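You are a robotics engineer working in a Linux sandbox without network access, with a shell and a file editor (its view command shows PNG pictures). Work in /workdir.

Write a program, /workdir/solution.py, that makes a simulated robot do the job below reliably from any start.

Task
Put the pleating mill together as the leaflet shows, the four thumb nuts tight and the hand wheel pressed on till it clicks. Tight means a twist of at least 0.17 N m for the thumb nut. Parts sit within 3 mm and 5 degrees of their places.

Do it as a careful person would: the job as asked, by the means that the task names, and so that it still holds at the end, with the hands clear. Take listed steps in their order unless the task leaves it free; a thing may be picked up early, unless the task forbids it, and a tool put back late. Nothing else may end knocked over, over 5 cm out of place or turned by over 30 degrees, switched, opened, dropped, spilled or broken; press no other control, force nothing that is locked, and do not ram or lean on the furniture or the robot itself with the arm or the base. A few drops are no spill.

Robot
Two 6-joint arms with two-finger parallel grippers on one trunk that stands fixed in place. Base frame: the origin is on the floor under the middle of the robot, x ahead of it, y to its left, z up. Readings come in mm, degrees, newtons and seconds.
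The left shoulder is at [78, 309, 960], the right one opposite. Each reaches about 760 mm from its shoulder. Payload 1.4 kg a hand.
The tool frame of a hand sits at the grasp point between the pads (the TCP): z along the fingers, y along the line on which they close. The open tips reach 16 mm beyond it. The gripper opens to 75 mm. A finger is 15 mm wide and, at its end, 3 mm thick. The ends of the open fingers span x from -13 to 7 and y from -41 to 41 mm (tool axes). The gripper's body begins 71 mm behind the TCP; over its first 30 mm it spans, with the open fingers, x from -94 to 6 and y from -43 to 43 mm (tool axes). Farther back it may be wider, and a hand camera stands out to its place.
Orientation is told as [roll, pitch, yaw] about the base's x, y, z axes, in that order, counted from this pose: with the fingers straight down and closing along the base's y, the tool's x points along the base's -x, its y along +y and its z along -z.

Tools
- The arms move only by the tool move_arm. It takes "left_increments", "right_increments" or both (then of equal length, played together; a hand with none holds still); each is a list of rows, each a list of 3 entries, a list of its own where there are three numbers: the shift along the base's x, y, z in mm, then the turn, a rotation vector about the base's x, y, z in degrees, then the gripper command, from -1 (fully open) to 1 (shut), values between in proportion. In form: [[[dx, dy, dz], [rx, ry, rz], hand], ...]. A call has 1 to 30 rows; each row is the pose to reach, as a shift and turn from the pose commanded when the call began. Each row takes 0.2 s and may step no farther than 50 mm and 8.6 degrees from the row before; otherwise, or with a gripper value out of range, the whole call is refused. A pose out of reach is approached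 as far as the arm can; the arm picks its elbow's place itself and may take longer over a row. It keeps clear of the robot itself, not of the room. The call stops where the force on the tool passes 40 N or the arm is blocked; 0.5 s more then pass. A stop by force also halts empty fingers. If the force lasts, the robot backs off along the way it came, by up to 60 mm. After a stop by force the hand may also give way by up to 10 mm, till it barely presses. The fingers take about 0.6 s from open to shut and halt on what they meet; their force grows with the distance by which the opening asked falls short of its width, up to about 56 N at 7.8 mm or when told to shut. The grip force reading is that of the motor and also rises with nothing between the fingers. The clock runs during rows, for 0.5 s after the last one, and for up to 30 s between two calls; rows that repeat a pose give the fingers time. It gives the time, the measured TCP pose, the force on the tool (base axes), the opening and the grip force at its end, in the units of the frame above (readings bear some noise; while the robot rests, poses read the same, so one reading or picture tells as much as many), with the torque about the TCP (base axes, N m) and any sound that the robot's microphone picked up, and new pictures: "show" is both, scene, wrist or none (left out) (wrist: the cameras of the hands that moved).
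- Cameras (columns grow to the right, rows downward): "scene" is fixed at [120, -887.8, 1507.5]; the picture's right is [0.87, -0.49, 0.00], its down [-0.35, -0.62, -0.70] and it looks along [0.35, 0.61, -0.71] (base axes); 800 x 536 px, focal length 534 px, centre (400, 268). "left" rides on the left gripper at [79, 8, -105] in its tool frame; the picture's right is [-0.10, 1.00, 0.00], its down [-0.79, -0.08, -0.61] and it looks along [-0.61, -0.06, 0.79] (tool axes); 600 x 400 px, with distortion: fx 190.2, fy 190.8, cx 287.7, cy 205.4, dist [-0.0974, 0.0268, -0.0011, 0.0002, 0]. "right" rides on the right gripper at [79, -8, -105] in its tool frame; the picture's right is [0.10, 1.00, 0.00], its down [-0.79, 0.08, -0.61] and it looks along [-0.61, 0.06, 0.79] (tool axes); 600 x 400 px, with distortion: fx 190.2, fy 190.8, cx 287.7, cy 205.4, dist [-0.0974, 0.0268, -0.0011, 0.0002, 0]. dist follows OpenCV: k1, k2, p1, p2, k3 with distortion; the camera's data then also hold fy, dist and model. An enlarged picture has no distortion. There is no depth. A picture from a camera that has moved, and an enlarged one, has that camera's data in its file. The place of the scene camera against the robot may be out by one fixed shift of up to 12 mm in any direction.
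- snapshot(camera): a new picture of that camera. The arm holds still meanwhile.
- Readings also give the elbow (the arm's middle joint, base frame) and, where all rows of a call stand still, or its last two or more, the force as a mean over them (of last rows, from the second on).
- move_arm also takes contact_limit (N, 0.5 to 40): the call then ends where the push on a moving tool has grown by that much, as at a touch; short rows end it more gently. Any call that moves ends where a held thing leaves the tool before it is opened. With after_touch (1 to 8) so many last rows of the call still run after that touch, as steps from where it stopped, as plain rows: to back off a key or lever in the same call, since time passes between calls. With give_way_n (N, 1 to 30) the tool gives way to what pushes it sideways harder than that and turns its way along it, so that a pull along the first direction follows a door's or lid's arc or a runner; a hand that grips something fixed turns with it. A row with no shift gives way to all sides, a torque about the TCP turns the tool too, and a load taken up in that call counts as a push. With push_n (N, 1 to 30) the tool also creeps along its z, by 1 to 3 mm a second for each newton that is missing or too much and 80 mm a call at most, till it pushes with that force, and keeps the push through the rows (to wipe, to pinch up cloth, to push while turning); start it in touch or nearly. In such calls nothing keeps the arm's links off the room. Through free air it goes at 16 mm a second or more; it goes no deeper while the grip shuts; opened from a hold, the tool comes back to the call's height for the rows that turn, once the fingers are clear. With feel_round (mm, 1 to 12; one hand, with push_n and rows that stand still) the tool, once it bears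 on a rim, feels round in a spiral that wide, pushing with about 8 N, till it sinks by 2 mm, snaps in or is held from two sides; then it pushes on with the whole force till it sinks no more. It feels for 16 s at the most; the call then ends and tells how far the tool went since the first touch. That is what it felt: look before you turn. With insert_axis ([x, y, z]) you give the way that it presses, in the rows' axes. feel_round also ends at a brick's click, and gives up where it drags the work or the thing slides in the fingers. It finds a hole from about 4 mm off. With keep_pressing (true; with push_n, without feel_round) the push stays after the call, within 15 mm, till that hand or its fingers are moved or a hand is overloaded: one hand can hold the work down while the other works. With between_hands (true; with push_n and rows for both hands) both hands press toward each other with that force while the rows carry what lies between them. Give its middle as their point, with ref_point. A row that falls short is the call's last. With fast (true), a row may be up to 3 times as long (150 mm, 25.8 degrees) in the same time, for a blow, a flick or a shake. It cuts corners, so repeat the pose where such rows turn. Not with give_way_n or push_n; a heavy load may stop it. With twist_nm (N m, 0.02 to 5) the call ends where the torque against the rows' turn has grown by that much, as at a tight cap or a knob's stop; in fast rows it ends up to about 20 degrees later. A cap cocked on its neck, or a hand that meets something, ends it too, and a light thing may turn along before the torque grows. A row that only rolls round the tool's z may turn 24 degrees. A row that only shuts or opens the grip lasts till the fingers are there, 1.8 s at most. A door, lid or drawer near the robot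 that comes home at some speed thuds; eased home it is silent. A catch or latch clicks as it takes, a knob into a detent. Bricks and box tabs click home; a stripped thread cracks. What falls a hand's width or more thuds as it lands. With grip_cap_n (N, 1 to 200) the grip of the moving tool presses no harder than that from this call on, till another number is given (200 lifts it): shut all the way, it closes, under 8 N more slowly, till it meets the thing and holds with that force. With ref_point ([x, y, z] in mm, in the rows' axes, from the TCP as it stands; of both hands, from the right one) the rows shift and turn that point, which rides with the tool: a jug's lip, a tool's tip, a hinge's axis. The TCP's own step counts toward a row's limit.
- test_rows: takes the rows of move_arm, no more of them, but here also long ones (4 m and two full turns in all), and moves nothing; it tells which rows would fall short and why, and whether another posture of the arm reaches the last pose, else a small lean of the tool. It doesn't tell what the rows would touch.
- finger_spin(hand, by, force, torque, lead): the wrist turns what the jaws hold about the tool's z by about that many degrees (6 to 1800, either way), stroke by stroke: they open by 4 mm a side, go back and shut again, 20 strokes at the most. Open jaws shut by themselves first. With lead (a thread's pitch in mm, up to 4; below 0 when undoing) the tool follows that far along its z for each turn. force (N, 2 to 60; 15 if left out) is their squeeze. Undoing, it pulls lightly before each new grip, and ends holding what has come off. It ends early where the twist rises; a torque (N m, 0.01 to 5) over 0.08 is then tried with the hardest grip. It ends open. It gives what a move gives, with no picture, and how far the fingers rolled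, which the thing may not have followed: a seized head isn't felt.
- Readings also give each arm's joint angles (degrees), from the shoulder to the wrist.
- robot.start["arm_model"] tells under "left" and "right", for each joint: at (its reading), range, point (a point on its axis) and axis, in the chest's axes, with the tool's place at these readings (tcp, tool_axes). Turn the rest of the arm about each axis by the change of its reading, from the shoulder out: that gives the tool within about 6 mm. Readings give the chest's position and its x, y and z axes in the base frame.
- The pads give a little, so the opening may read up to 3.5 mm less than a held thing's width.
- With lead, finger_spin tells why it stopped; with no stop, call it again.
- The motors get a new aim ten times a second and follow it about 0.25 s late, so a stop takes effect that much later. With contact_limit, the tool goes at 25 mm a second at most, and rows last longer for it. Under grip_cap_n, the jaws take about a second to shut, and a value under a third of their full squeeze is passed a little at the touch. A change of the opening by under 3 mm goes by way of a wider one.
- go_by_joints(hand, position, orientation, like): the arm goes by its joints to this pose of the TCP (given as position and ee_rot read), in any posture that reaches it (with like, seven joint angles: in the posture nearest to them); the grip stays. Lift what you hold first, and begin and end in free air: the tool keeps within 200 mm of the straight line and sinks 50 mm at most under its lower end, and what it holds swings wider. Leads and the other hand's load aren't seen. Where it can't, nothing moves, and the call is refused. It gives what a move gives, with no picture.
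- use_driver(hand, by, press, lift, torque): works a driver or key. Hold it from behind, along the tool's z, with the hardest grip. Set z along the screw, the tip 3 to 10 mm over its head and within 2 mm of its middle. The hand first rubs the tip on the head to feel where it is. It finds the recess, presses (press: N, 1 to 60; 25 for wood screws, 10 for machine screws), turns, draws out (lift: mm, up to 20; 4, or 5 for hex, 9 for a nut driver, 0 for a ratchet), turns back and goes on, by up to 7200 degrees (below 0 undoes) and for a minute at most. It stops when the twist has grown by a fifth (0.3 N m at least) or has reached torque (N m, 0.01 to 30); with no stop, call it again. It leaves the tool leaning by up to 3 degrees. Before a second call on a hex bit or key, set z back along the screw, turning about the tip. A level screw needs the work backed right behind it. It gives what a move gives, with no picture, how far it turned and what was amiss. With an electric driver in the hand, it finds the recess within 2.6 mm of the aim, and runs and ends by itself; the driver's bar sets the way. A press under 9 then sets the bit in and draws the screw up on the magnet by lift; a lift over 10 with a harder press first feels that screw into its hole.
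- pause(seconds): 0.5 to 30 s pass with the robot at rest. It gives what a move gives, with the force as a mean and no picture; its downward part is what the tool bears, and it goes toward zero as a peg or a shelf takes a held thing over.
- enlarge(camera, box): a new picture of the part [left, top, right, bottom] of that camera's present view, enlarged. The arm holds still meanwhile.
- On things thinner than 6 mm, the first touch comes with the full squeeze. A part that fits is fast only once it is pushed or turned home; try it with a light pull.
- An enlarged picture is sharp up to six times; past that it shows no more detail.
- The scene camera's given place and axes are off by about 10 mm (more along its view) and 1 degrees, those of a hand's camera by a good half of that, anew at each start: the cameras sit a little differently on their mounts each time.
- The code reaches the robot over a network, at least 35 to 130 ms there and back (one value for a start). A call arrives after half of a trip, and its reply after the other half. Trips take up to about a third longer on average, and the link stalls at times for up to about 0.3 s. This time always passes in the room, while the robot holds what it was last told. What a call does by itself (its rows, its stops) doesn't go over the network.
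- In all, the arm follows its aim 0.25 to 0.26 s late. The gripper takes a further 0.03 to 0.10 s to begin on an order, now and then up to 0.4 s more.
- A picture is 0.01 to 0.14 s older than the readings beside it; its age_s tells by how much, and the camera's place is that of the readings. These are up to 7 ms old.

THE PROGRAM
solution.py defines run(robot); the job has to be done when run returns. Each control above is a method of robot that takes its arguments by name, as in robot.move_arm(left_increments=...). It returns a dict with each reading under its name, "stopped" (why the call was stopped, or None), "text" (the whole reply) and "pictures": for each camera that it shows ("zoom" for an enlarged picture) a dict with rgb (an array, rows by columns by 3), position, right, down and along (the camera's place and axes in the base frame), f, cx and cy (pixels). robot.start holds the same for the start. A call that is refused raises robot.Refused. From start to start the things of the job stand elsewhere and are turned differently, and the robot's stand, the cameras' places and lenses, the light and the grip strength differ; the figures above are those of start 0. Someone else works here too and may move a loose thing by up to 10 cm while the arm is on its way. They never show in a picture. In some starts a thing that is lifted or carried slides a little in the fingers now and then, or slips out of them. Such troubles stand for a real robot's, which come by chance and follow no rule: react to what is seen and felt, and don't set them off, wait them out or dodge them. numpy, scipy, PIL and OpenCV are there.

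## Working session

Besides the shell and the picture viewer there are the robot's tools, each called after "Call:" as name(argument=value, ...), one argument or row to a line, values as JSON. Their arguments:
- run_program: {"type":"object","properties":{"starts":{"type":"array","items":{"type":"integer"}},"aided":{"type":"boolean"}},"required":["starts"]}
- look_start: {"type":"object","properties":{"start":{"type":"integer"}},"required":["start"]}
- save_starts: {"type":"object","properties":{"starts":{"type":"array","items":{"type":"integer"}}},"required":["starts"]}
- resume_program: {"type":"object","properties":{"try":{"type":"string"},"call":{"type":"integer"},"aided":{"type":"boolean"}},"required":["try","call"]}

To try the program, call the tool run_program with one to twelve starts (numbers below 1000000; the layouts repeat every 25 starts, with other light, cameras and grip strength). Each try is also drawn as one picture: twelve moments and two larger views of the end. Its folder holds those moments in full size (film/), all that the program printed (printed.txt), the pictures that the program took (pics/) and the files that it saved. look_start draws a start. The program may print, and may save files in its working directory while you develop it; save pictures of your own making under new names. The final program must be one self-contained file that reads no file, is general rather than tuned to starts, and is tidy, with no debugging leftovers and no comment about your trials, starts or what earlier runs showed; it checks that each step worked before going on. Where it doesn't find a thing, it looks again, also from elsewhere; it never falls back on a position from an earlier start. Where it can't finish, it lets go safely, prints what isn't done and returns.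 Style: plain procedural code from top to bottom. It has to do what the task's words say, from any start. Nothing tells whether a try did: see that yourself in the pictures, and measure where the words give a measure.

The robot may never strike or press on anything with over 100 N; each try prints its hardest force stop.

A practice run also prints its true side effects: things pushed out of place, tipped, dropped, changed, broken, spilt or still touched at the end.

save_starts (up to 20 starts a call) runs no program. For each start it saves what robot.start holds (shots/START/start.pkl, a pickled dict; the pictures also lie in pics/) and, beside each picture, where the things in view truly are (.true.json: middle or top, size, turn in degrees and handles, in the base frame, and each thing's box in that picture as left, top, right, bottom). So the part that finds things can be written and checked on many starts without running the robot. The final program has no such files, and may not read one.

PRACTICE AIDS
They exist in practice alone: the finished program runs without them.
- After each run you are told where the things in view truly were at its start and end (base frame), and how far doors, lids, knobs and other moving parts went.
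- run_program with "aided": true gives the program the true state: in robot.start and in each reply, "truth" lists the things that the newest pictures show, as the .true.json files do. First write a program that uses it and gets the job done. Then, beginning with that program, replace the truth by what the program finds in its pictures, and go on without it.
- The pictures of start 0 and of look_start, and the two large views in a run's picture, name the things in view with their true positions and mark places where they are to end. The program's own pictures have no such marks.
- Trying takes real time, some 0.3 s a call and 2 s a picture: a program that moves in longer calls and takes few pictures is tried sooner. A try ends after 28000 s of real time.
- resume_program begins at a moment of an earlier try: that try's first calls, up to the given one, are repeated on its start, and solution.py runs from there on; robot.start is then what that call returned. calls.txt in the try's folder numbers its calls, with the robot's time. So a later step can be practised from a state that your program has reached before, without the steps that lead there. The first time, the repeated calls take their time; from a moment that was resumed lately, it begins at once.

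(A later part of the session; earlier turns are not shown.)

```bash
cd /workdir; cat src/f_calibration.py src/g_finding.py
```

```text
# ---------------------------------------------------------------- pictures

def camera_mount(hand, errors=None):
    """The camera's pose in the tool's frame."""
    return nudged(np.eye(4), (arms[hand]['errors'] if errors is None else errors)[10:16]) @ arms[hand]['mount']


def refresh(view):
    """Places a view by the present calibration."""
    tool = true_pose(view['by'], view['joints'])
    view.update(tool=tool, T=tool @ camera_mount(view['by']), hand=finger_things(tool, view['opening']) + [(GRIPPER_BODY, tool)])
    return view


def enlarged(hand, box):
    reply = job['robot'].enlarge(camera=hand, box=[int(round(edge)) for edge in box])
    job['last'] = reply  # dev
    picture, arm = reply['pictures']['zoom'], arms[hand]
    view = make_view(picture['rgb'], None, picture['f'], picture['cx'], picture['cy'])
    drift = distance(picture_pose(picture) @ inv(arm['mount']), chain(hand, arm['read'])[0])[0]
    view.update(by=hand, joints=arm['read'], opening=opening_of(hand), drift=drift)
    return refresh(view)


def steady_view(hand, box):
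    view = enlarged(hand, box)
    if view['drift'] > 2.5:
        say('drift', view['drift'])  # dev
        wait(0.8)
        view = enlarged(hand, box)
    return view


def look(hand, points, margin=6):
    """An enlarged picture from the hand's camera that shows these points."""
    lens = arms[hand]['lens']
    c = apply(inv(tool_pose(hand) @ camera_mount(hand)), points)
    xy = np.clip(c[:, :2] / np.maximum(c[:, 2:], 5), -1.5, 1.5)
    r2 = np.sum(xy ** 2, 1, keepdims=True)
    pixels = xy * (1 + lens['dist'][0] * r2 + lens['dist'][1] * r2 ** 2) * lens['f'] + [lens['cx'], lens['cy']]
    size = np.array(lens['rgb'].shape[1::-1], float)
    half = size / 2 * np.clip(np.max((np.ptp(pixels, axis=0) + 2 * margin) / size), 1 / 6, 0.62)
    middle = np.clip((pixels.min(0) + pixels.max(0)) / 2, half, size - half)
    return steady_view(hand, np.r_[middle - half, middle + half])


def look_wide(hand):
    """The part of the camera's view that lies before the finger tips."""
    lens = arms[hand]['lens']
    return steady_view(hand, np.array([-0.79, -1, 0.79, 0.05]) * lens['f'] + [lens['cx'], lens['cy']] * 2)


def colour_mask(view, colour):
    """How much each pixel is of this colour, with the table taken as grey."""
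    if 'hsv' not in view:
        rgb = cv2.GaussianBlur(view['rgb'].astype(np.float32), (0, 0), 0.8) + 2
        few = rgb[::6, ::6].reshape(-1, 3)
        plain = few[(np.ptp(few, axis=1) < 0.27 * few.max(1)) & (few.max(1) > 75)]
        view['hsv'] = cv2.cvtColor(rgb / np.float32(np.median(plain, 0) if len(plain) > 50 else 150), cv2.COLOR_RGB2HSV)
    hue, saturation, value = view['hsv'].transpose(2, 0, 1)
    if colour in HUES:
        middle, spread, least = HUES[colour]
        return np.clip(1.5 - np.abs(wrap(hue - middle)) / spread, 0, 1) * np.clip((saturation - least) / 0.12 + 0.5, 0, 1)
    low, high = GREYS[colour]
    level = np.clip(np.minimum(value - low, high - value) / 0.1 + 0.5, 0, 1)
    return level * np.clip(((0.33 if colour == 'black' else 0.2) - saturation) / 0.1 + 0.5, 0, 1)


HUES = {'red': (357, 13, 0.35), 'wood': (25, 11, 0.28), 'gold': (42, 13, 0.38), 'green': (140, 28, 0.3), 'blue': (220, 22, 0.4)}
GREYS = {'black': (-1, 0.56), 'grey': (0.45, 9), 'white': (1.1, 9)}


def mask_view(view, mask):
    """The view with a mask in place of its picture."""
    plain = make_view(np.dstack([mask * 255] * 3).astype(np.uint8), view['T'], view['f'], view['cx'], view['cy'])
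    return dict(plain, hand=view['hand'])


def peaks_on_plane(view, mask, height, radius, least, count):
    """The places at this height round which the mask is densest, and after them others that cover the rest of it."""
    xs, ys = np.arange(280, 765, 2.0), np.arange(-700, 500, 2.0)
    points, places = grid(xs, ys, [height]), []
    pixels = project(view, points)
    inside = in_picture(view, pixels, 0) & ((points - view['T'][:3, 3]) @ view['T'][:3, 2] > 20)
    plane = sample(mask.astype(np.float32), pixels.reshape(len(xs), len(ys), 2)) * inside.reshape(len(xs), len(ys))
    plane = cv2.GaussianBlur(plane, (0, 0), radius / 3, borderType=cv2.BORDER_CONSTANT)
    merit = ((plane > least) * (plane + (plane >= cv2.dilate(plane, np.ones((int(radius) | 1,) * 2))))).ravel()
    while len(places) < count and merit.any():
        places.append(points[merit.argmax()])
        merit[norm(points - places[-1]) < 0.8 * radius] = 0
    return np.reshape(places, (-1, 3))


def best_match(view, shape, poses, moves, others=(), slack=2):
    """Of the poses, each shifted by each of the moves, the one that matches best, and its score."""
    scores = np.array([match_poses(view, shape, T, moves, others, slack) for T in poses])
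    k, m = np.unravel_index(scores.argmax(), scores.shape)
    return shifted(poses[k], moves[m]), scores[k, m]


# ---------------------------------------------------------------- calibration

USUAL_ERRORS = np.r_[-0.4, -0.4, 0.6, 0, 0, 0, 0.04, -0.02, 0.4, 0.1, 0.6, np.zeros(8)]
ERROR_SPREAD = np.r_[0.7, 0.6, 0.6, 3.5, 3, 3, 0.03, 0.05, 0.2, 0.4, 0.6, 0.3, 0.4, 0.12, 0.12, 0.15, 3, 2, 2]


def fit_camera_mount(views):
    """How the camera sits against its given place, from pictures of the fingers at several openings."""
    views = [dict(view, T=arms[view['by']]['mount'], hand=[]) for view in views]
    shapes = [finger_outline(view['opening']) for view in views]
    T = np.eye(4)
    for reach, step, slack in ((16, 1.6, 4), (3, 0.6, 1)):
        moves = grid(*[span(reach, step)] * 3)
        scores = sum(match_poses(view, shape, T, moves, slack=slack, limit=40) for view, shape in zip(views, shapes))
        T = shifted(T, moves[scores.argmax()])
    T, share, _ = fit_shape(views, shapes, T, [8, 8, 8, 0.5, 0.5, 0.5], reaches=(8, 6, 5, 5, 4, 4, 3, 3, 2.5, 2, 2, 2))
    return offset(T, np.eye(4)), share


def find_base(view, guesses, yaws):
    """The base near one of the guessed places, in a view that may be some degrees off."""
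    red = cv2.morphologyEx(colour_mask(view, 'red'), cv2.MORPH_CLOSE, np.ones((9, 9)))
    red = mask_view(view, cv2.morphologyEx(red, cv2.MORPH_OPEN, np.ones((13, 13))))
    shape = SHAPES['base']
    rim = dict(shape, edges=shape['edges'][shape['edges'][:, 2] < -1])
    best, score = None, 0
    for p in guesses:
        T, _ = best_match(red, rim, [pose(p, rz(yaw)) for yaw in yaws], grid(span(42, 3.5), span(42, 3.5), [0]), slack=5)
        T = fit_shape([red], rim, T, [20, 20, 20, 4, 4, 5], reaches=(20, 15, 12, 10, 8, 6, 4))[0]
        for reaches in ((14, 12, 10, 8, 6, 4, 3, 3, 2, 2), (6, 5, 4, 3, 3, 2, 2)):
            fitted, share, count = fit_shape([view], shape, T, [20, 20, 20, 5, 5, 5], reaches=reaches)
            if share * min(count / 330, 1) > score:
                best, score = fitted, share * min(count / 330, 1)
        if score > 0.55:
            break
    return best, score


def red_places(view):
    return list(peaks_on_plane(view, colour_mask(view, 'red'), BASE_TOP, 60, 0.3, 3))


def calibrate():
    """The errors of both arms and the mill's place that best explain all sightings of the base."""
    hands = [hand for hand in HANDS if any(sighting[0] == hand for sighting in job['sightings'])]
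    spread = np.concatenate([[200, 200, 50]] + [ERROR_SPREAD for _ in hands])
    place = [*job['mill'][:2, 3], yaw_of(job['mill'])]
    prior = np.concatenate([place] + [USUAL_ERRORS + np.r_[np.zeros(10), arms[hand]['mount error'], 0, 0, 0] for hand in hands])

    def misses(x):
        mill, rows = pose([x[0], x[1], BASE_TOP], rz(x[2])), []
        for hand, errors in zip(hands, x[3:].reshape(-1, 19)):
            mount, shift = camera_mount(hand, errors), shift_of(hand, errors)
            rows += [offset(mill, shifted(chain(hand, bent(hand, q, errors))[0], shift) @ mount @ seen) / np.repeat([0.6, 0.14], 3)
                     for by, q, seen in job['sightings'] if by == hand]
        return np.r_[np.ravel(rows), (x - prior) / spread]

    start = np.concatenate([place] + [arms[hand]['errors'] for hand in hands])
    result = least_squares(misses, start, x_scale=spread, loss='soft_l1', f_scale=2.5, ftol=1e-4, max_nfev=15)
    job['mill'] = pose([result.x[0], result.x[1], BASE_TOP], rz(result.x[2]))
    for hand, errors in zip(hands, result.x[3:].reshape(-1, 19)):
        arms[hand].update(errors=errors, shift=shift_of(hand, errors))
    job['misses'] = result.fun[:-len(start)].reshape(-1, 6)  # dev


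def note_sighting(view, T):
    job['sightings'].append((view['by'], view['joints'], inv(view['T']) @ T))
    calibrate()


def viewpoints(hand, target, ranges, tilts=(0, 12, 24, 36)):
    """Tool poses well within reach from which the target lies before the finger tips, at one of these ranges."""
    poses = []
    for yaw, tilt, side, reach in grid([-60, -30, 0, 30, 60], tilts, [-18, 0, 18], ranges):
        R = rz(bearing(hand, target)) @ rx(side) @ ry(-tilt) @ rz(yaw) @ DOWN
        poses.append(pose(target - R @ (arms[hand]['mount'][:3, 3] + ry(-17) @ [0, 0, reach]), R))
    poses = np.array(poses)
    return poses[(room_to_move(hand, poses) > 22) & (poses[:, 2, 3] > BASE_TOP + POST_TOP + 60)]


def calibrate_arm(hand, wanted):
    """Looks at the base from postures that differ as much as they can."""
    used, good = [], 0
    while good < wanted and len(used) < 2 * wanted:
        poses = viewpoints(hand, job['mill'][:3, 3], (285, 340))
        joints = joints_for(hand, poses)[0]
        if used:
            k = np.argmax(np.min([norm((joints - q) * [2, 1, 1, 1, 1, 0.5]) for q in used], 0))
        else:
            k = np.argmin(norm(joints - np.median(joints, 0)))
        used.append(joints[k])
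        move(hand, [poses[k]], opening=FULL_OPENING)
        wait(0.5)
        view = look(hand, apply(job['mill'], SHAPES['base']['corners']), 6 if good > 1 else 22)
        T, share = find_base(view, [job['mill'][:3, 3]] + red_places(view), yaw_of(job['mill']) + span(9, 3))
        say('sighting', hand, share, offset(job['mill'], T))  # dev
        if share > 0.42:
            note_sighting(view, T)
            good += 1
    return good >= 3
# ---------------------------------------------------------------- finding the parts
# A thing has a kind, a pose T and a state: loose, held, placed or fixed.

KINDS = {  # how many, colour, after how many degrees it looks the same again
    'rack': (1, 'wood', 360),
    'top plate': (1, 'red', 180),
    'spring': (4, 'blue', 0),
    'side guide': (2, 'green', 180),
    'pressure bar': (2, 'gold', 180),
    'feed block': (1, 'wood', 180),
    'tray': (1, 'white', 180),
    'thumb nut': (4, 'black', 0),
    'cheek': (2, 'grey', 180),
    'steel roller': (1, 'grey', 360),
    'brass roller': (1, 'gold', 180),
    'hand wheel': (1, 'black', 360),
}
ON_RACK = {'steel roller': (0, 0, 23), 'brass roller': (57.5, 0, 25), 'hand wheel': (-62, 0, 26.5)}
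UPRIGHT = (0, 0, 1)
FALLEN = {  # the axes that may point up once a part has fallen over
    'cheek': [(0, 1, 0), (1, 0, 0), (0, 0, -1)], 'feed block': [(0, 1, 0), (1, 0, 0)], 'side guide': [(0, 1, 0)], 'pressure bar': [(0, 1, 0)],
    'tray': [(0, 1, 0), (1, 0, 0), (0, 0, -1)], 'spring': [(1, 0, 0)], 'thumb nut': [(1, 0, 0), (0, 0, -1)], 'hand wheel': [(0, -1, 0), (0, 1, 0)]}
SURVEY = [('right', 490, -150, 24), ('right', 490, -440, 24), ('right', 400, -460, 10), ('right', 400, -130, 10),
          ('left', 400, 200, 10), ('left', 490, 150, 24), ('left', 490, 340, 24), ('left', 350, 330, 3), ('left', 350, 40, 3),
          ('right', 350, -290, 3), ('right', 540, -300, 32), ('right', 470, -580, 20), ('left', 520, 60, 32)]


def up_of(T):
    """The axis of a part that points up."""
    return tuple(int(share) for share in np.round(T[2, :3] / np.abs(T[2, :3]).max() / 1.999))


def rest_pose(kind, up):
    """The pose of a part that lies on the plane z = 0 with this axis up, its middle over the origin."""
    R = rx(180) if up[2] < 0 else turn(90 * np.cross(up, UPRIGHT))
    corners = SHAPES[kind]['corners'] @ R.T
    return pose(-np.r_[(corners.min(0) + corners.max(0))[:2] / 2, corners[:, 2].min()], R)


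def solids(things):
    return [(SHAPES[thing['kind']], thing['T']) for thing in things]


def corners_of(thing):
    return apply(thing['T'], SHAPES[thing['kind']]['corners'])


def things_of(kind, *states):
    return [thing for thing in job['things'] if thing['kind'] == kind and (not states or thing['state'] in states)]


def others_than(*things):
    return [other for other in job['things'] if other['state'] != 'held' and all(other is not thing for thing in things)]


def missing_kinds():
    return [kind for kind in KINDS if len(things_of(kind)) < KINDS[kind][0]]


def silhouette(view, things, grow=0):
    mask = np.zeros(view['rgb'].shape[:2], np.uint8)
    for shape, T in things:
        for corners in shape['hulls']:
            points = apply(T, corners)
            if np.all((points - view['T'][:3, 3]) @ view['T'][:3, 2] > 10):
                cv2.fillConvexPoly(mask, cv2.convexHull(np.round(project(view, points) * 8).astype(np.int32)), 1, shift=3)
    return (cv2.dilate(mask, np.ones((2 * grow + 1,) * 2)) if grow else mask) > 0


def pixels_per_mm(view, p):
    return view['f'] / norm(p - view['T'][:3, 3])


def busy_mask(view):
    """Where there are edges, as opposed to the bare table."""
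    return np.clip(2.5 * cv2.blur(edge_strength(view)[0].max(0).clip(0), (5, 5)), 0, 1)


def likeness(view, kind, T, others):
    """How well the colours bear out that a part of this kind is at T: it fills its outline and ends there."""
    colour, part = KINDS[kind][1], [(SHAPES[kind], T)]
    mask, grow = colour_mask(view, colour), int(3 * pixels_per_mm(view, T[:3, 3])) + 2
    inside = silhouette(view, part) & ~silhouette(view, view['hand'] + [other for other in others if other[0] is not SHAPES['rack']], 2)
    around = silhouette(view, part, 2 * grow) & ~silhouette(view, part, grow)
    cover = mask[inside].mean() if inside.sum() > 30 else 0.6
    stray = (busy_mask(view) if colour == 'grey' else mask) * ~silhouette(view, view['hand'] + others, 2 * grow)
    spill = stray[around].mean() if around.any() else 0
    return min(cover / 0.6, 1) * (1 - spill)


def share_in_sight(view, shape, T, others):
    facing = ~hidden(view['T'][:3, 3], outline(view, shape['edges'], T)[0], [(shape, T)])
    return len(seen_edges(view, shape, T, others)) / max(facing.sum(), 1)


def spread_on_table(view, T, around):
    """The stiffness of a fit that lets a part slide and turn on the table but not tip; its height shows only from close by."""
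    R, close = np.kron(np.eye(2), T[:3, :3]), norm(T[:3, 3] - view['T'][:3, 3]) < 225
    return R.T @ np.diag(1 / np.square([6, 6, 3 if close else 1, 0.3, 0.3, around])) @ R


def search(view, kind, T, reach, yaws, others):
    """The best pose of a part that is shifted along the table from T and turned by one of the yaws, and a score from 0 to 1."""
    shape, step = SHAPES[kind], max(reach / 7, 1.5)
    others = [other for other in others if norm(other[1][:2, 3] - T[:2, 3]) < 250]
    slack = int(np.clip(0.8 * step * pixels_per_mm(view, T[:3, 3]), 2, 7))
    poses = [pose(T[:3, 3], rz(yaw) @ T[:3, :3]) for yaw in yaws]
    T, _ = best_match(view, shape, poses, grid(span(reach, step), span(reach, step), [0]), others, slack)
    reaches = np.maximum(np.array([2.5, 2, 1.5, 1, 0.7, 0.5, 0.3]) * slack, 2)
    T = fit_shape([view], shape, T, spread_on_table(view, T, 8 if len(yaws) > 1 else 0.1), others, reaches)[0]
    share = edge_support(view, shape, T, others)
    job['why'] = (share, share_in_sight(view, shape, T, others), likeness(view, kind, T, others))  # dev
    return T, share * min(share_in_sight(view, shape, T, others) / 0.6, 1) * likeness(view, kind, T, others)


def search_near(view, kind, T, others, reach=8):
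    return search(view, kind, T, reach, span(reach, 4) if KINDS[kind][2] or lean_of(T) > 20 else [0], others)


def places_of(view, kind, fallen):
    """Where else the view has the colour of this kind. A part that has fallen may also lie on the base or the rack."""
    count, colour, _ = KINDS[kind]
    size = np.ptp(SHAPES[kind]['corners'], axis=0)
    grounds = things_of('base') * (colour != 'red') + things_of('rack') * (colour != 'wood') if fallen else []
    mask = colour_mask(view, colour) * ~silhouette(view, view['hand'] + solids(others_than(*grounds)), 4)
    mask, count = (mask * busy_mask(view), 24) if colour == 'grey' else (mask, count + 2)
    places = peaks_on_plane(view, mask, TABLE + 0.6 * size[2], size.max() / 2, 0.12, count)
    for p in places:
        p[2] = TABLE
        for ground in grounds:
            low, high = np.sort(apply(inv(ground['T']), [p]) - SHAPES[ground['kind']]['hulls'][0], 0)[[0, -1]]
            p[2] += (high - low)[2] * np.all(low[:2] * high[:2] < 0)
    return places


def search_rests(view, kind, p, fallen):
    """The best pose and score of a part that stands near p or, if it may have fallen, lies there in any way."""
    others, reach = solids(others_than()), 6 + np.ptp(SHAPES[kind]['corners'], axis=0).max() / 5
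    found = [search(view, kind, shifted(rest_pose(kind, up), p), reach, np.arange(0, max(KINDS[kind][2], 1) if up == UPRIGHT else 360, 10.0), others)
             for up in [UPRIGHT] + FALLEN.get(kind, []) * fallen]
    return max(found, key=lambda one: one[1] + 0.05 * (up_of(one[0]) == UPRIGHT))


def look_at(hand, kind, T, around=14):
    corners = apply(T, SHAPES[kind]['corners'])
    return look(hand, box_corners(corners.min(0) - [around, around, 0], corners.max(0) + [around, around, 0]))


def is_taken(kind, T):
    """Whether a thing is known to be at this place, or one of the same kind would overlap with it."""
    points = apply(T, SHAPES[kind]['edges'][None, :, :3])
    return any(norm(thing['T'][:3, 3] - T[:3, 3]) < 14 or thing['kind'] == kind and penetrates(SHAPES[kind], apply(inv(thing['T']), points), 3)[0]
               for thing in others_than())


def confirm(hand, kind, T, fallen):
    """Takes a closer look at a candidate, and adds it to the things if it holds up."""
    view, corners = look_at(hand, kind, T, 28), apply(T, SHAPES[kind]['corners'])
    found = [search_near(view, kind, T, solids(others_than()), 5)]
    if fallen:
        found.append(search_rests(view, kind, np.r_[corners.mean(0)[:2], corners[:, 2].min()], fallen))
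    T, score = max(found, key=lambda one: one[1])
    say('confirm', kind, T[:3, 3], up_of(T), yaw_of(T), score, np.array(job['why']))  # dev
    if score < 0.31 or is_taken(kind, T):
        return
    job['things'].append({'kind': kind, 'T': T, 'state': 'fixed' if kind == 'rack' else 'loose'})
    for name, p in ON_RACK.items() if kind == 'rack' else ():
        if name in missing_kinds() and (not fallen or search_near(view, name, T @ pose(p), solids(others_than()))[1] > 0.25):
            job['things'].append({'kind': name, 'T': T @ pose(p), 'state': 'loose'})


def find_in_view(hand, fallen):
    view = look_wide(hand)
    for kind in KINDS:
        if kind in missing_kinds() and (fallen or kind not in ON_RACK):
            found = [search_rests(view, kind, p, fallen) for p in places_of(view, kind, fallen)]
            for T, score in sorted(found, key=lambda one: -one[1]):
                if score > 0.18 and kind in missing_kinds() and not is_taken(kind, T):
                    say('candidate', kind, T[:3, 3], score)  # dev
                    confirm(hand, kind, T, fallen)


def survey(fallen, near=None):
    """Looks over the table till every part is found, first where one was last known to be."""
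    stops = [(hand, pose([x, y, 985], tool_turn(0, tilt))) for hand, x, y, tilt in SURVEY]
    if near is not None:
        hand = min(HANDS, key=lambda hand: norm(arm_axis(hand)[:2] - near[:2]))
        poses = viewpoints(hand, np.r_[near[:2], TABLE], (290, 340, 400), (0, 12, 24, 36, 48))
        stops.sort(key=lambda stop: norm(apply(stop[1], [-40, 0, 240])[:2] - near[:2]))
        stops = [(hand, T) for T in poses[np.argsort(tilt_of(poses) + 0.2 * poses[:, 2, 3] + 20 * poses[:, 0, 0])[:1]]] + stops
    for hand, T in stops:
        if missing_kinds():
            travel(hand, T, FULL_OPENING)
            wait(0.5)
            find_in_view(hand, fallen)
```

```bash
cd /workdir; cat src/h_planning.py
```

```text
# ---------------------------------------------------------------- keeping clear of things

MAP_CORNER, MAP_SIZE = np.array([120, -850]), np.array([760, 1450])
MARGINS = (1.5, 3, 5, 8, 12)
CRUISE = TABLE + 72
ROBOT_STAND = box_corners([100, -430, 0], [160, 430, 862])


def surface_points(hulls, gap):
    points = []
    for corners in hulls:
        for a, b, c in corners[ConvexHull(corners).simplices]:
            n = int(3 * max(norm(b - a), norm(c - a), norm(c - b)) / gap) + 1
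            shares = grid(np.arange(n + 1), np.arange(n + 1)) / n
            points.append(a + shares[shares.sum(1) < 1.001] @ [b - a, c - a])
    points = np.vstack([np.vstack(hulls)] + points)
    return points[np.unique(np.floor(points / gap), axis=0, return_index=True)[1]]


def hand_points(hand, opening):
    """Points all over the hand in the tool's frame; the fourth number picks the margin that each one needs."""
    if 'skin' not in arms[hand]:
        hulls = FINGERS[1]['hulls']
        finger = np.vstack([hulls[0], surface_points(hulls[:1], 4), surface_points(hulls[1:], 7)])
        palm = np.vstack([PALMS[hand]['corners'], surface_points(PALMS[hand]['hulls'], 9)])
        arms[hand]['skin'] = np.c_[finger, finger[:, 2] < -22], palm[palm[:, 2] > -140]
    finger, palm = arms[hand]['skin']
    finger = finger + [0, opening / 2, 0, 0]
    return np.vstack([finger, finger * [1, -1, 1, 1], np.c_[palm, np.full(len(palm), 2)]])


def load_points(hand):
    """The same for the hand as it is now, with what it holds."""
    points, held = hand_points(hand, opening_of(hand)), arms[hand]['held']
    if held is not None:
        part = apply(held['grip'], surface_points(SHAPES[held['kind']]['hulls'], 6))
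        points = np.vstack([points, np.c_[part, np.zeros(len(part))]])
    return points


def height_maps(things):
    """For each margin, how high a point has to be over each place to keep that far from the things."""
    ground = np.zeros(MAP_SIZE, np.float32)
    hulls = [ROBOT_STAND] + [apply(T, corners) for shape, T in solids(things) for corners in shape['hulls']]
    for points in sorted(hulls, key=lambda points: points[:, 2].max()):
        cells = np.round((points[:, :2] - MAP_CORNER)[:, ::-1] * 8).astype(np.int32)
        cv2.fillConvexPoly(ground, cv2.convexHull(cells), float(points[:, 2].max()), shift=3)
    discs = [cv2.getStructuringElement(cv2.MORPH_ELLIPSE, (2 * int(margin) + 1,) * 2) for margin in MARGINS]
    return np.array([cv2.dilate(ground, disc) + margin for disc, margin in zip(discs, MARGINS)])


def table_map():
    """Where the table is sure to be: amid the things that stand on it."""
    table, points = np.zeros(MAP_SIZE, np.uint8), np.vstack([corners_of(thing) for thing in job['things']])
    cv2.fillConvexPoly(table, cv2.convexHull(np.int32(points[:, :2] - MAP_CORNER)[:, ::-1].copy()), 1)
    return cv2.dilate(table, np.ones((17, 17)))


def headroom(poses, points, maps, levels=(0,), floor=TABLE + 2.4):
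    """For each level of margins and each pose, how far the points could sink; below 0 they are too near to something."""
    poses, rooms = np.float32(poses).reshape(-1, 4, 4), []
    xyz, classes = np.float32(np.c_[points[:, :3], np.ones(len(points))].T), points[:, 3].astype(np.int32)
    for first in range(0, max(len(poses), 1), 300):
        x, y, z = (poses[first:first + 300, axis] @ xyz for axis in range(3))
        cells = (np.clip(x - MAP_CORNER[0] + 0.5, 0, MAP_SIZE[0] - 1).astype(np.int32) * MAP_SIZE[1]
                 + np.clip(y - MAP_CORNER[1] + 0.5, 0, MAP_SIZE[1] - 1).astype(np.int32))
        over_floor = (z - floor - 1.5 * classes).min(1)
        rooms.append([np.minimum((z - maps.ravel()[cells + np.minimum(classes + level, 4) * MAP_SIZE.prod()]).min(1), over_floor)
                      for level in levels])
    return np.concatenate(rooms, 1)


def raised(hand, T, height):
    """The pose T that much higher, tilted outward if the arm would not reach it otherwise."""
    wanted, angle = min(room_to_move(hand, T), 12), np.radians(bearing(hand, T[:3, 3]))
    poses = np.array([pose(T[:3, 3] + [0, 0, height], turn([tilt * np.sin(angle), -tilt * np.cos(angle), 0]) @ T[:3, :3])
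                      for tilt in range(20)])
    return poses[np.argmax(np.minimum(room_to_move(hand, poses), wanted))]


def swing(hand, A, B):
    """Rows from A to B along which each joint turns evenly."""
    a, b = joints_for(hand, A)[0], joints_for(hand, B)[0]
    way = [chain(hand, a + (b - a) * share)[0] for share in np.linspace(0, 1, 13)]
    count = int(12 * np.max(np.divide([distance(*pair) for pair in zip(way[:-1], way[1:])], [44, 7.8]))) + 1
    return [chain(hand, a + (b - a) * share)[0] for share in eased(count, 4 if count > 2 else 2)]


def travel(hand, goal, opening=None):
    """Goes up, over everything and down to the goal; the other arm gets out of the way first."""
    other = HANDS[hand == 'right']
    if not arms[other].get('parked', True):
        park(other)
    arms[hand].update(parked=False, told=None)
    start, maps = tool_pose(hand), height_maps(others_than())
    opening = arms[hand]['opening'] if opening is None else opening
    points = np.vstack([load_points(hand), hand_points(hand, opening)])
    floor = CRUISE if distance(start, goal)[0] > 70 else TABLE + 15
    lifts = np.maximum(-headroom([start, goal], points, maps, (3,), floor)[0], 0)
    for _ in range(12):
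        A, B = raised(hand, start, lifts[0]), raised(hand, goal, lifts[1])
        over = swing(hand, A, B)
        rooms = headroom(over, points, maps, (3,), floor - 12)[0]
        if rooms.min() > -1:
            break
        share = (rooms.argmin() + 0.5) / len(over)
        lifts += (3 - rooms.min()) * np.minimum(2 * np.array([1 - share, share]), 1)
    up = straight(start, A) if lifts[0] > 1 else []
    down = straight(B, goal) if lifts[1] > 1 else []
    return follow(hand, up + over + down, [arms[hand]['opening']] * len(up) + [opening] * len(over + down))


def park(hand):
    travel(hand, pose([330, 400 * SIDE[hand], 960], tool_turn(10 * SIDE[hand], 5)))
    arms[hand]['parked'] = True


# ---------------------------------------------------------------- choosing grasps
# A part is gripped by one of its boxes: middle, half sizes, and the axes along which the fingers may close.
# A box without depth stands for the side of a cylinder.

GRIP_BOXES = {
    'cheek': [((x, 0, 29), (13.8, 9, 29), 'yz') for x in (-21.2, 21.2)] + [((x, 0, 52), (13.8, 9, 6), 'x') for x in (-21.2, 21.2)],
    'steel roller': [((0, 0, 0), (12.7, 30, 0), 'x')],
    'brass roller': [((0, 0, 0), (12.7, 30, 0), 'x')],
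    'feed block': [((0, 0, 18), (27.8, 29, 18), 'xyz')],
    'side guide': [((0, 0, 8), (23, 6, 8), 'xyz')],
    'tray': [((0, 0, 11), (20.5, 27.5, 10.5), 'y'), ((0, 0, 11), (25, 23, 10.5), 'x'), ((23.7, 0, 11), (1.3, 21, 10.5), 'x')],
    'pressure bar': [((0, 0, 6), (35, 9, 6), 'xyz')],
    'spring': [((0, 0, 10), (0, 7.5, 10), 'y'), ((0, 0, 10), (5, 5, 10), 'z')],
    'top plate': [((0, 0, 14), (0, 7.5, 10), 'y')],
    'thumb nut': [((0, 0, 10.5), (0, 11.6, 5.5), 'y'), ((0, 0, 8), (5, 5, 8), 'z')],
    'hand wheel': [((0, 0, 0), (20.3, 9, 0), 'x'), ((0, 0, 0), (14, 9, 14), 'y')],
}
HALF_TURNS = [np.eye(4), pose(R=rz(180))]
ROLLS = [pose(R=ry(angle)) for angle in span(36, 6)]
SPINS = [pose(R=rz(angle)) for angle in range(0, 360, 10)]
SYMMETRIES = {'spring': SPINS, 'thumb nut': SPINS, 'steel roller': ROLLS, 'brass roller': [A @ B for A in HALF_TURNS for B in ROLLS],
              'hand wheel': [pose(R=ry(angle)) for angle in range(0, 360, 6)]}
ENTRIES = {  # heights over its seat: where a part first meets the mill, where it may be let go, where it is safely guided
    'cheek': (102, 0, 20), 'steel roller': (39, 15, 20), 'brass roller': (16, 7.5, 11), 'feed block': (46, 5, 15), 'side guide': (10, 0, 5),
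    'tray': (6, 0, 0), 'pressure bar': (44, 0, 15), 'spring': (32, 0, 22), 'top plate': (12, 0, 5), 'thumb nut': (8.3, 0, 0),
    'hand wheel': (11, 0, 0)}
GRASPS = {}


def penetrates(shape, points, depth=0.0):
    """For each set of points, whether one of them lies in the shape."""
    result = np.zeros(len(points), bool)
    low, high = shape['corners'].min(0) - 2, shape['corners'].max(0) + 2
    row, column = np.nonzero(np.all((points > low) & (points < high), -1))
    for planes in shape['solids']:
        result[row[(points[row, column] @ planes[:, :3].T + planes[:, 3]).max(1) < -depth]] = True
    return result


def box_grasps(middle, half, axis, up):
    """Tool poses that close on the box along this axis from above, and what speaks against each."""
    y = np.eye(3)[axis]
    frame = pose(middle, np.c_[np.cross(y, up), y, up])
    a, width, b = np.abs(frame[:3, :3].T @ half) * [1, 2, 1]
    face = grid(np.linspace(-a, a, int(a) + 1), [0], np.linspace(-b, b, int(b * (1 if a else 2)) + 1))
    choices = grid(span(a + 3, 6 if a > 8 else 3), np.arange(max(-b - 9, b - 26) + 1.5, b - 3, 2.5), span(48, 4), [0, 180])
    poses = np.array([pose([u, 0, w], tool_turn(0, tilt) @ rz(flip)) @ pose([0, 0, -16]) for u, w, tilt, flip in choices])
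    x, _, z = np.einsum('nji,npj->inp', poses[:, :3, :3], face - poses[:, None, :3, 3])
    touch = (x > -7.5) & (x < 6) & (np.abs(z) < 16)
    count = np.maximum(touch.sum(1), 1)
    mid_x, mid_z = (x * touch).sum(1) / count, (z * touch).sum(1) / count
    spread = np.sqrt((touch * ((x - mid_x[:, None]) ** 2 + (z - mid_z[:, None]) ** 2)).sum(1) / count)
    depth = np.minimum(16 - mid_z, 1.3 * np.minimum(6 - mid_x, mid_x + 7.5))
    keep = (spread > 1.6) & (depth > 2.4) & (choices[:, 2] * np.cos(np.radians(choices[:, 3])) > -38)
    return frame @ poses[keep], np.full(keep.sum(), width), 10 / spread[keep] + 14 / depth[keep] + max(width - 60, 0) / 2 + 1.5 * (axis == 0 and 0 < b < 10)


def grasps_of(kind, up=UPRIGHT):
    """All grasps on a part whose axis up points upward, as tool poses in its frame, widths and costs."""
    key, shape = (kind, up), SHAPES[kind]
    if key not in GRASPS:
        found = [box_grasps(middle, np.array(half), 'xyz'.index(axis), np.array(up, float))
                 for middle, half, axes in GRIP_BOXES[kind] for axis in axes if not up['xyz'.index(axis)]]
        poses, widths, costs = (np.concatenate(column) for column in zip(*found))
        if kind == 'top plate':
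            poses, widths, costs = np.concatenate([spin @ poses for spin in SPINS[:18]]), np.tile(widths, 18), np.tile(costs, 18)
        lever = poses[:, :3, 3] + 8 * poses[:, :3, 2] - shape['corners'].mean(0)
        costs = costs + 0.04 * norm(np.cross(lever, up))
        lowest = ((poses[:, :3, :3] @ FINGERS[1]['hulls'][0].T + poses[:, :3, 3:]).transpose(0, 2, 1) @ up).min(1)
        costs[lowest < (shape['corners'] @ up).min() + 2.5] = np.inf
        keep = np.zeros(len(poses), bool)
        for width in np.unique(widths):
            points, rows = hand_points('right', width + 3.5), np.flatnonzero((widths == width) & np.isfinite(costs))
            points = np.c_[points[points[:, 2] > -75, :3], np.ones(np.sum(points[:, 2] > -75))]
            for some in np.array_split(rows, len(rows) // 500 + 1):
                keep[some] = ~penetrates(shape, (poses[some, :3] @ points.T).transpose(0, 2, 1), -1.2)
        GRASPS[key] = poses[keep], widths[keep], costs[keep]
    return GRASPS[key]


def tilt_of(T):
    return np.degrees(np.arccos(np.clip(-T[..., 2, 2], -1, 1)))


def reach_costs(hand, poses, rise=0.0):
    """What speaks against each tool pose as far as the arm goes; with rise it has to move well there and that much higher."""
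    room = room_to_move(hand, poses)
    if rise:
        room = np.minimum(room, room_to_move(hand, poses + pose([0, 0, rise]) - np.eye(4))) - 4
    tilt = tilt_of(poses)
    cost = 0.025 * tilt + (0.01 if rise else 0.004) * np.maximum(tilt - 26, 0) ** 2 + 0.008 * np.maximum(26 - room, 0) ** 2
    return np.where((room >= 0) & (tilt < 56), cost + 1.5 * np.abs(poses[..., 2, 1]), np.inf)


def crowding_costs(hand, poses, widths, maps, gaps):
    """What speaks against each tool pose as far as the things around go, and the opening that suits there."""
    costs, openings = np.full(len(poses), np.inf), np.zeros(len(poses))
    for width in np.unique(widths):
        for gap, penalty in gaps:
            rows, opening = np.flatnonzero((widths == width) & (costs > penalty)), min(width + 2 * gap, FULL_OPENING)
            free = headroom(poses[rows], hand_points(hand, opening), maps, (0, 1, 2)) >= 0
            cost = penalty + np.array([np.inf, 3, 1, 0])[free.sum(0)]
            openings[rows] = np.where(cost < costs[rows], opening, openings[rows])
            costs[rows] = np.minimum(cost, costs[rows])
    return costs, openings


def best_grasp(hand, grasps, sites, limit=np.inf):
    """The cheapest grasp that works at every site. A site offers several part poses, each at a cost of its own.

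    Gives the cost, the grasp, its width, and for each site the number of the pose, the tool's pose and its opening."""
    poses, widths, costs = grasps
    tools = [site['tools'] if 'tools' in site else np.array(site['poses'])[:, None] @ poses for site in sites]
    tables = [reach_costs(hand, tool, site['rise']) + site['costs'] for tool, site in zip(tools, sites)]
    for T in sites[0].get('shunned', ()):
        tables[0] += 4 * (norm((tools[0] - T)[..., :3, 3]) + 50 * norm((tools[0] - T)[..., :3, 2]) < 16)
    openings = [np.full(table.shape, np.nan) for table in tables]
    while True:
        choices, totals = [table.argmin(0) for table in tables], costs + sum(table.min(0) for table in tables)
        order = np.argsort(totals)[:150]
        order = order[totals[order] < limit]
        if not len(order):
            return None
        k = order[0]
        if not any(np.isnan(opening[choice[k], k]) for opening, choice in zip(openings, choices)):
            return {'cost': totals[k], 'hand': hand, 'grasp': poses[k], 'width': widths[k], 'choices': [choice[k] for choice in choices],
                    'tools': [tool[choice[k], k] for tool, choice in zip(tools, choices)],
                    'openings': [opening[choice[k], k] for opening, choice in zip(openings, choices)]}
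        for site, tool, table, opening, choice in zip(sites, tools, tables, openings, choices):
            some = order[np.isnan(opening[choice[order], order]) & np.isfinite(sum(table.min(0)[order] for table in tables))]
            extra, opening[choice[some], some] = crowding_costs(hand, tool[choice[some], some], widths[some], site['maps'], site['gaps'])
            table[choice[some], some] += extra


def cheapest(plans):
    return min([plan for plan in plans if plan], key=lambda plan: plan['cost'], default=None)


def pick_site(thing):
    poses = [thing['T'] @ same for same in SYMMETRIES.get(thing['kind'], HALF_TURNS)]
    return {'poses': poses, 'costs': 0, 'rise': 0, 'maps': height_maps(others_than(thing)), 'gaps': ((10, 0), (5, 1)),
            'shunned': thing.get('shunned', [])}


def runs_back(good):
    """For each entry of a ring, how many good ones follow it backward without a gap, itself counted."""
    return np.cumprod([np.roll(good, k, 0) for k in range(len(good))], 0).sum(0)


def seat_site(hand, kind, seat):
    """The places in which a part may be let go: its seat, or above it for parts that find the last of the way by themselves.

    The tray is set down short of its place, front edge first. A nut is best put on so that a long clockwise stroke can follow,
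    and the wheel with the camera facing it."""
    entry, drop, _ = ENTRIES[kind]
    places = [(shifted(seat, [0, 0, height]), 0.3 * height) for height in np.arange(0, drop + 1, 2.5)]
    if kind == 'tray':
        places = [(seat @ pose([back - 25, 0, 0], ry(-pitch)) @ pose([25, 0, 0]), 0.02 * (pitch - 14) ** 2 + 0.1 * back)
                  for back in (6, 10) for pitch in range(11, 29, 3)]
    sames = SYMMETRIES.get(kind, HALF_TURNS)
    poses = np.array([job['mill'] @ place @ same for place, _ in places for same in sames])
    costs = np.repeat([cost for _, cost in places], len(sames))[:, None]
    if kind == 'thumb nut':
        strokes = runs_back(room_to_move(hand, poses[:, None] @ grasps_of(kind)[0]) > 8)
        costs = np.where(strokes > 4, 60 / np.maximum(strokes, 1) + 200 / np.maximum(strokes.max(0), 1) - 13, np.inf)
    if kind == 'hand wheel':
        costs = costs + 30 * (grasps_of(kind)[0][:, 1, 0] > -0.3) - 8
    return {'poses': poses, 'costs': costs, 'rise': entry + 10, 'maps': height_maps(others_than()), 'gaps': ((4, 0), (2.5, 0.7)),
            'parts': [(place, same) for place, _ in places for same in sames]}


def free_places(thing, hands):
    """Open places on the table that the hands reach with ease."""
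    radius = norm(SHAPES[thing['kind']]['corners'][:, :2]).max()
    room = cv2.distanceTransform(np.uint8(height_maps(others_than(thing))[0] < TABLE) & job['table'], cv2.DIST_L2, 5)
    places = grid(np.arange(315 + radius, 600, 8), np.arange(-560, 300, 8.0))
    room = room[tuple((places - MAP_CORNER).astype(int).T)] - radius
    far = np.max([norm(places - arm_axis(hand)[:2]) for hand in hands], 0)
    merit, chosen = np.where(room > min(10, room.max() - 1), np.minimum(room, 50) - 0.3 * np.maximum(np.abs(far - 420) - 50, 0), -np.inf), []
    while len(chosen) < 5 and np.isfinite(merit.max()):
        chosen.append(places[merit.argmax()])
        merit[norm(places - chosen[-1]) < 45] = -np.inf
    return chosen


def table_site(thing, hands, up):
    """Free places on which the part could lie with this axis up."""
    poses = [pose([x, y, TABLE], rz(yaw)) @ rest_pose(thing['kind'], up) for x, y in free_places(thing, hands) for yaw in range(0, 360, 15)]
    return dict(pick_site(thing), shunned=[], poses=np.reshape(poses, (-1, 4, 4)), gaps=((6, 0), (3, 1)))


def stage_site(thing, hand, then):
    """Places to put the part down, each at the cost of taking it up from there with the grasp of the plan then."""
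    site = table_site(thing, {hand, then['hand']}, then['up'])
    tools = site['poses'] @ then['grasp']
    crowding = crowding_costs(then['hand'], tools, np.full(len(tools), then['width']), site['maps'], pick_site(thing)['gaps'])[0]
    period = (KINDS[thing['kind']][2] or 15) // 15 if then['up'] == UPRIGHT else 24
    costs = (reach_costs(then['hand'], tools) + crowding).reshape(-1, 24 // period, period)
    costs = np.repeat(costs.min(1, keepdims=True), 24 // period, 1).ravel()
    return dict(site, poses=site['poses'][np.isfinite(costs)], costs=costs[np.isfinite(costs), None])


def askew_site(thing, grasps):
    """Picks in which the pads meet the part at a slant and turn it their way as they close."""
    site = pick_site(thing)
    tools = (np.array(site['poses'])[:, None] @ grasps[0])[:, None]
    slants = grid(span(45, 15) if KINDS[thing['kind']][2] else [0], span(20, 10))
    pads, level = tools[..., :3, 3] + 8 * tools[..., :3, 2], np.cross(tools[..., :3, 1], [0, 0, 1])
    turns = slants[:, 0, None, None] * np.array([0, 0, 1]) + slants[:, 1, None, None] * level
    R = Rotation.from_rotvec(turns.reshape(-1, 3), degrees=True).as_matrix().reshape(*turns.shape, 3) @ tools[..., :3, :3]
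    tools = np.repeat(tools, len(slants), 1)
    tools[..., :3, :3], tools[..., :3, 3] = R, pads - 8 * R[..., 2]
    return dict(site, tools=tools.reshape(-1, *tools.shape[2:]), costs=np.tile(2 + np.abs(slants) @ [0.04, 0.12], len(tools))[:, None],
                maps=height_maps(others_than()), gaps=((11, 0), (18, 0.2), (28, 0.4), (6, 1)))


def grasps_between(kind, up, other_up):
    """The grasps that come from above in both ways of lying."""
    grasps = grasps_of(kind, up)
    return [column[grasps[0][:, :3, 2] @ other_up < -0.55] for column in grasps]


def relay_plan(hand, thing, then, limit, askew):
    """Brings the part to where the grasp of the plan then can take it."""
    up = up_of(thing['T'])
    grasps = grasps_between(thing['kind'], up, then['up'])
    if norm(thing['T'][:2, 3] - arm_axis(hand)[:2]) > 740:
        return None
    if askew:
        grasps = [column[(grasps[0][:, :3, 2] @ up > -0.94) & (grasps[0][:, :3, 0] @ up < 0)] for column in grasps]
    if not len(grasps[0]):
        return None
    site = askew_site(thing, grasps) if askew else pick_site(thing)
    tools = site['tools'] if askew else np.array(site['poses'])[:, None] @ grasps[0]
    keep, stage = np.isfinite(reach_costs(hand, tools).min(0)), stage_site(thing, hand, then)
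    if not keep.any() or not len(stage['poses']):
        return None
    return best_grasp(hand, [column[keep] for column in grasps], [dict(site, tools=tools[:, keep]), stage], limit)


def best_relay(things, then, best):
    """The plan best, or a cheaper one that brings one of the things to where the plan then can begin."""
    for askew, least in ((False, 5), (True, 10)):
        for thing in things:
            for hand in HANDS:
                extra = then['cost'] - 2 + 6 * thing.get('relays', 0)
                limit = (best['cost'] if best else np.inf) - extra
                plan = relay_plan(hand, thing, then, limit, askew) if limit > least else None
                if plan:
                    best = dict(plan, cost=plan['cost'] + extra, thing=thing, askew=askew)
    return best


def righting_plans(thing, final):
    """For each side on which the part can lie, the best way to stand it upright from a good place."""
    for up in FALLEN.get(thing['kind'], ()):
        grasps = grasps_between(thing['kind'], up, UPRIGHT)
        sites = {hand: [table_site(thing, {hand}, up), stage_site(thing, hand, final)] for hand in HANDS}
        plan = cheapest(best_grasp(hand, grasps, sites[hand]) for hand in HANDS if len(sites[hand][1]['poses']))
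        if plan:
            yield dict(plan, up=up)


def plan_step(kind, seat):
    """The best way to get a part of this kind toward its seat: straight there, or first to a better place on the table."""
    sites = {hand: seat_site(hand, kind, seat) for hand in HANDS}
    final = cheapest(best_grasp(hand, grasps_of(kind), [sites[hand]]) for hand in HANDS)
    if final is None:
        return None
    best, final['up'] = None, UPRIGHT
    things = sorted(things_of(kind, 'loose'), key=lambda thing: norm(thing['T'][:2, 3] - arm_axis(final['hand'])[:2]))
    for thing in things:
        for hand in HANDS if up_of(thing['T']) == UPRIGHT else ():
            plan = best_grasp(hand, grasps_of(kind), [pick_site(thing), sites[hand]], best['cost'] if best else np.inf)
            if plan:
                place, same = sites[hand]['parts'][plan['choices'][1]]
                best = dict(plan, thing=thing, place=place, same=same)
    best = best_relay(things, final, best)
    fallen = [thing for thing in things if up_of(thing['T']) != UPRIGHT]
    for then in righting_plans(fallen[0], final) if fallen and not best else ():
        best = best_relay(fallen, then, best)
    return best


def push_plan(hand, thing, way, length, height):
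    """The best way for the closed finger tips, at this height, to push a part that far along the way; or None."""
    middle, tips = corners_of(thing).mean(0), FINGERS[1]['hulls'][0] * [[[1, 1, 1]], [[1, -1, 1]]]
    skin = surface_points([apply(thing['T'], hull) for hull in SHAPES[thing['kind']]['hulls']], 4) - middle
    behind = np.max(-skin[np.abs(np.cross(skin, way)[:, 2]) < 9] @ way, initial=0)
    hands = np.array([pose(R=rz(bearing(hand, middle) + swing) @ ry(-tilt) @ rz(roll) @ DOWN) @ pose([0, 0, -16])
                      for swing, tilt, roll in grid(span(40, 20), np.arange(8, 56, 4), span(120, 15))])
    hands[:, 2, 3] += height - (hands[:, 2, :3] @ tips.reshape(-1, 3).T + hands[:, 2, 3:]).min(1)
    starts = np.concatenate([hands + pose(np.r_[middle[:2], 0] - (behind + gap) * way) - np.eye(4) for gap in range(6, 40, 4)])
    path = np.array([starts + pose(share * (length + 8) * way) - np.eye(4) for share in np.linspace(0, 1, 5)])
    costs, points = reach_costs(hand, starts) + reach_costs(hand, path[-1]) / 2, hand_points(hand, 0)
    free = headroom(starts, points[points[:, 3] == 0], height_maps([thing]), (1,), 0)[0].reshape(-1, len(hands)) >= 0
    rows = np.flatnonzero((free & (np.cumsum(free, 0) == 1)).ravel() & np.isfinite(costs))
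    rooms = headroom(path[:, rows], points, height_maps(others_than(thing)), (0, 1)).reshape(2, 5, -1).min(1)
    costs = costs[rows] + np.array([np.inf, 4, 0])[(rooms >= 0).sum(0)]
    if not np.isfinite(costs).any():
        return None
    return {'cost': costs.min(), 'hand': hand, 'thing': thing, 'tools': path[[0, -1], rows[costs.argmin()]], 'shift': length * way}


def rake_plans(hand, thing):
    """Ways to draw a part nearer with the finger tips, one for each direction that is free."""
    corners, maps = corners_of(thing), height_maps(others_than(thing))
    skin = surface_points([apply(thing['T'], hull) for hull in SHAPES[thing['kind']]['hulls']], 4)
    for course in span(75, 15):
        way = rz(bearing(hand, corners.mean(0)) + course) @ [-1, 0, 0]
        free = headroom([pose(length * way) for length in range(5, 75, 5)], np.c_[skin, np.ones(len(skin))], maps, floor=0)[0] >= 0
        length = 5 * np.cumprod(free).sum() - 5
        plan = push_plan(hand, thing, way, length, corners[:, 2].min() + 4.5) if length > 15 else None
        if plan:
            yield dict(plan, cost=plan['cost'] - 0.3 * length * np.cos(np.radians(course)))
```

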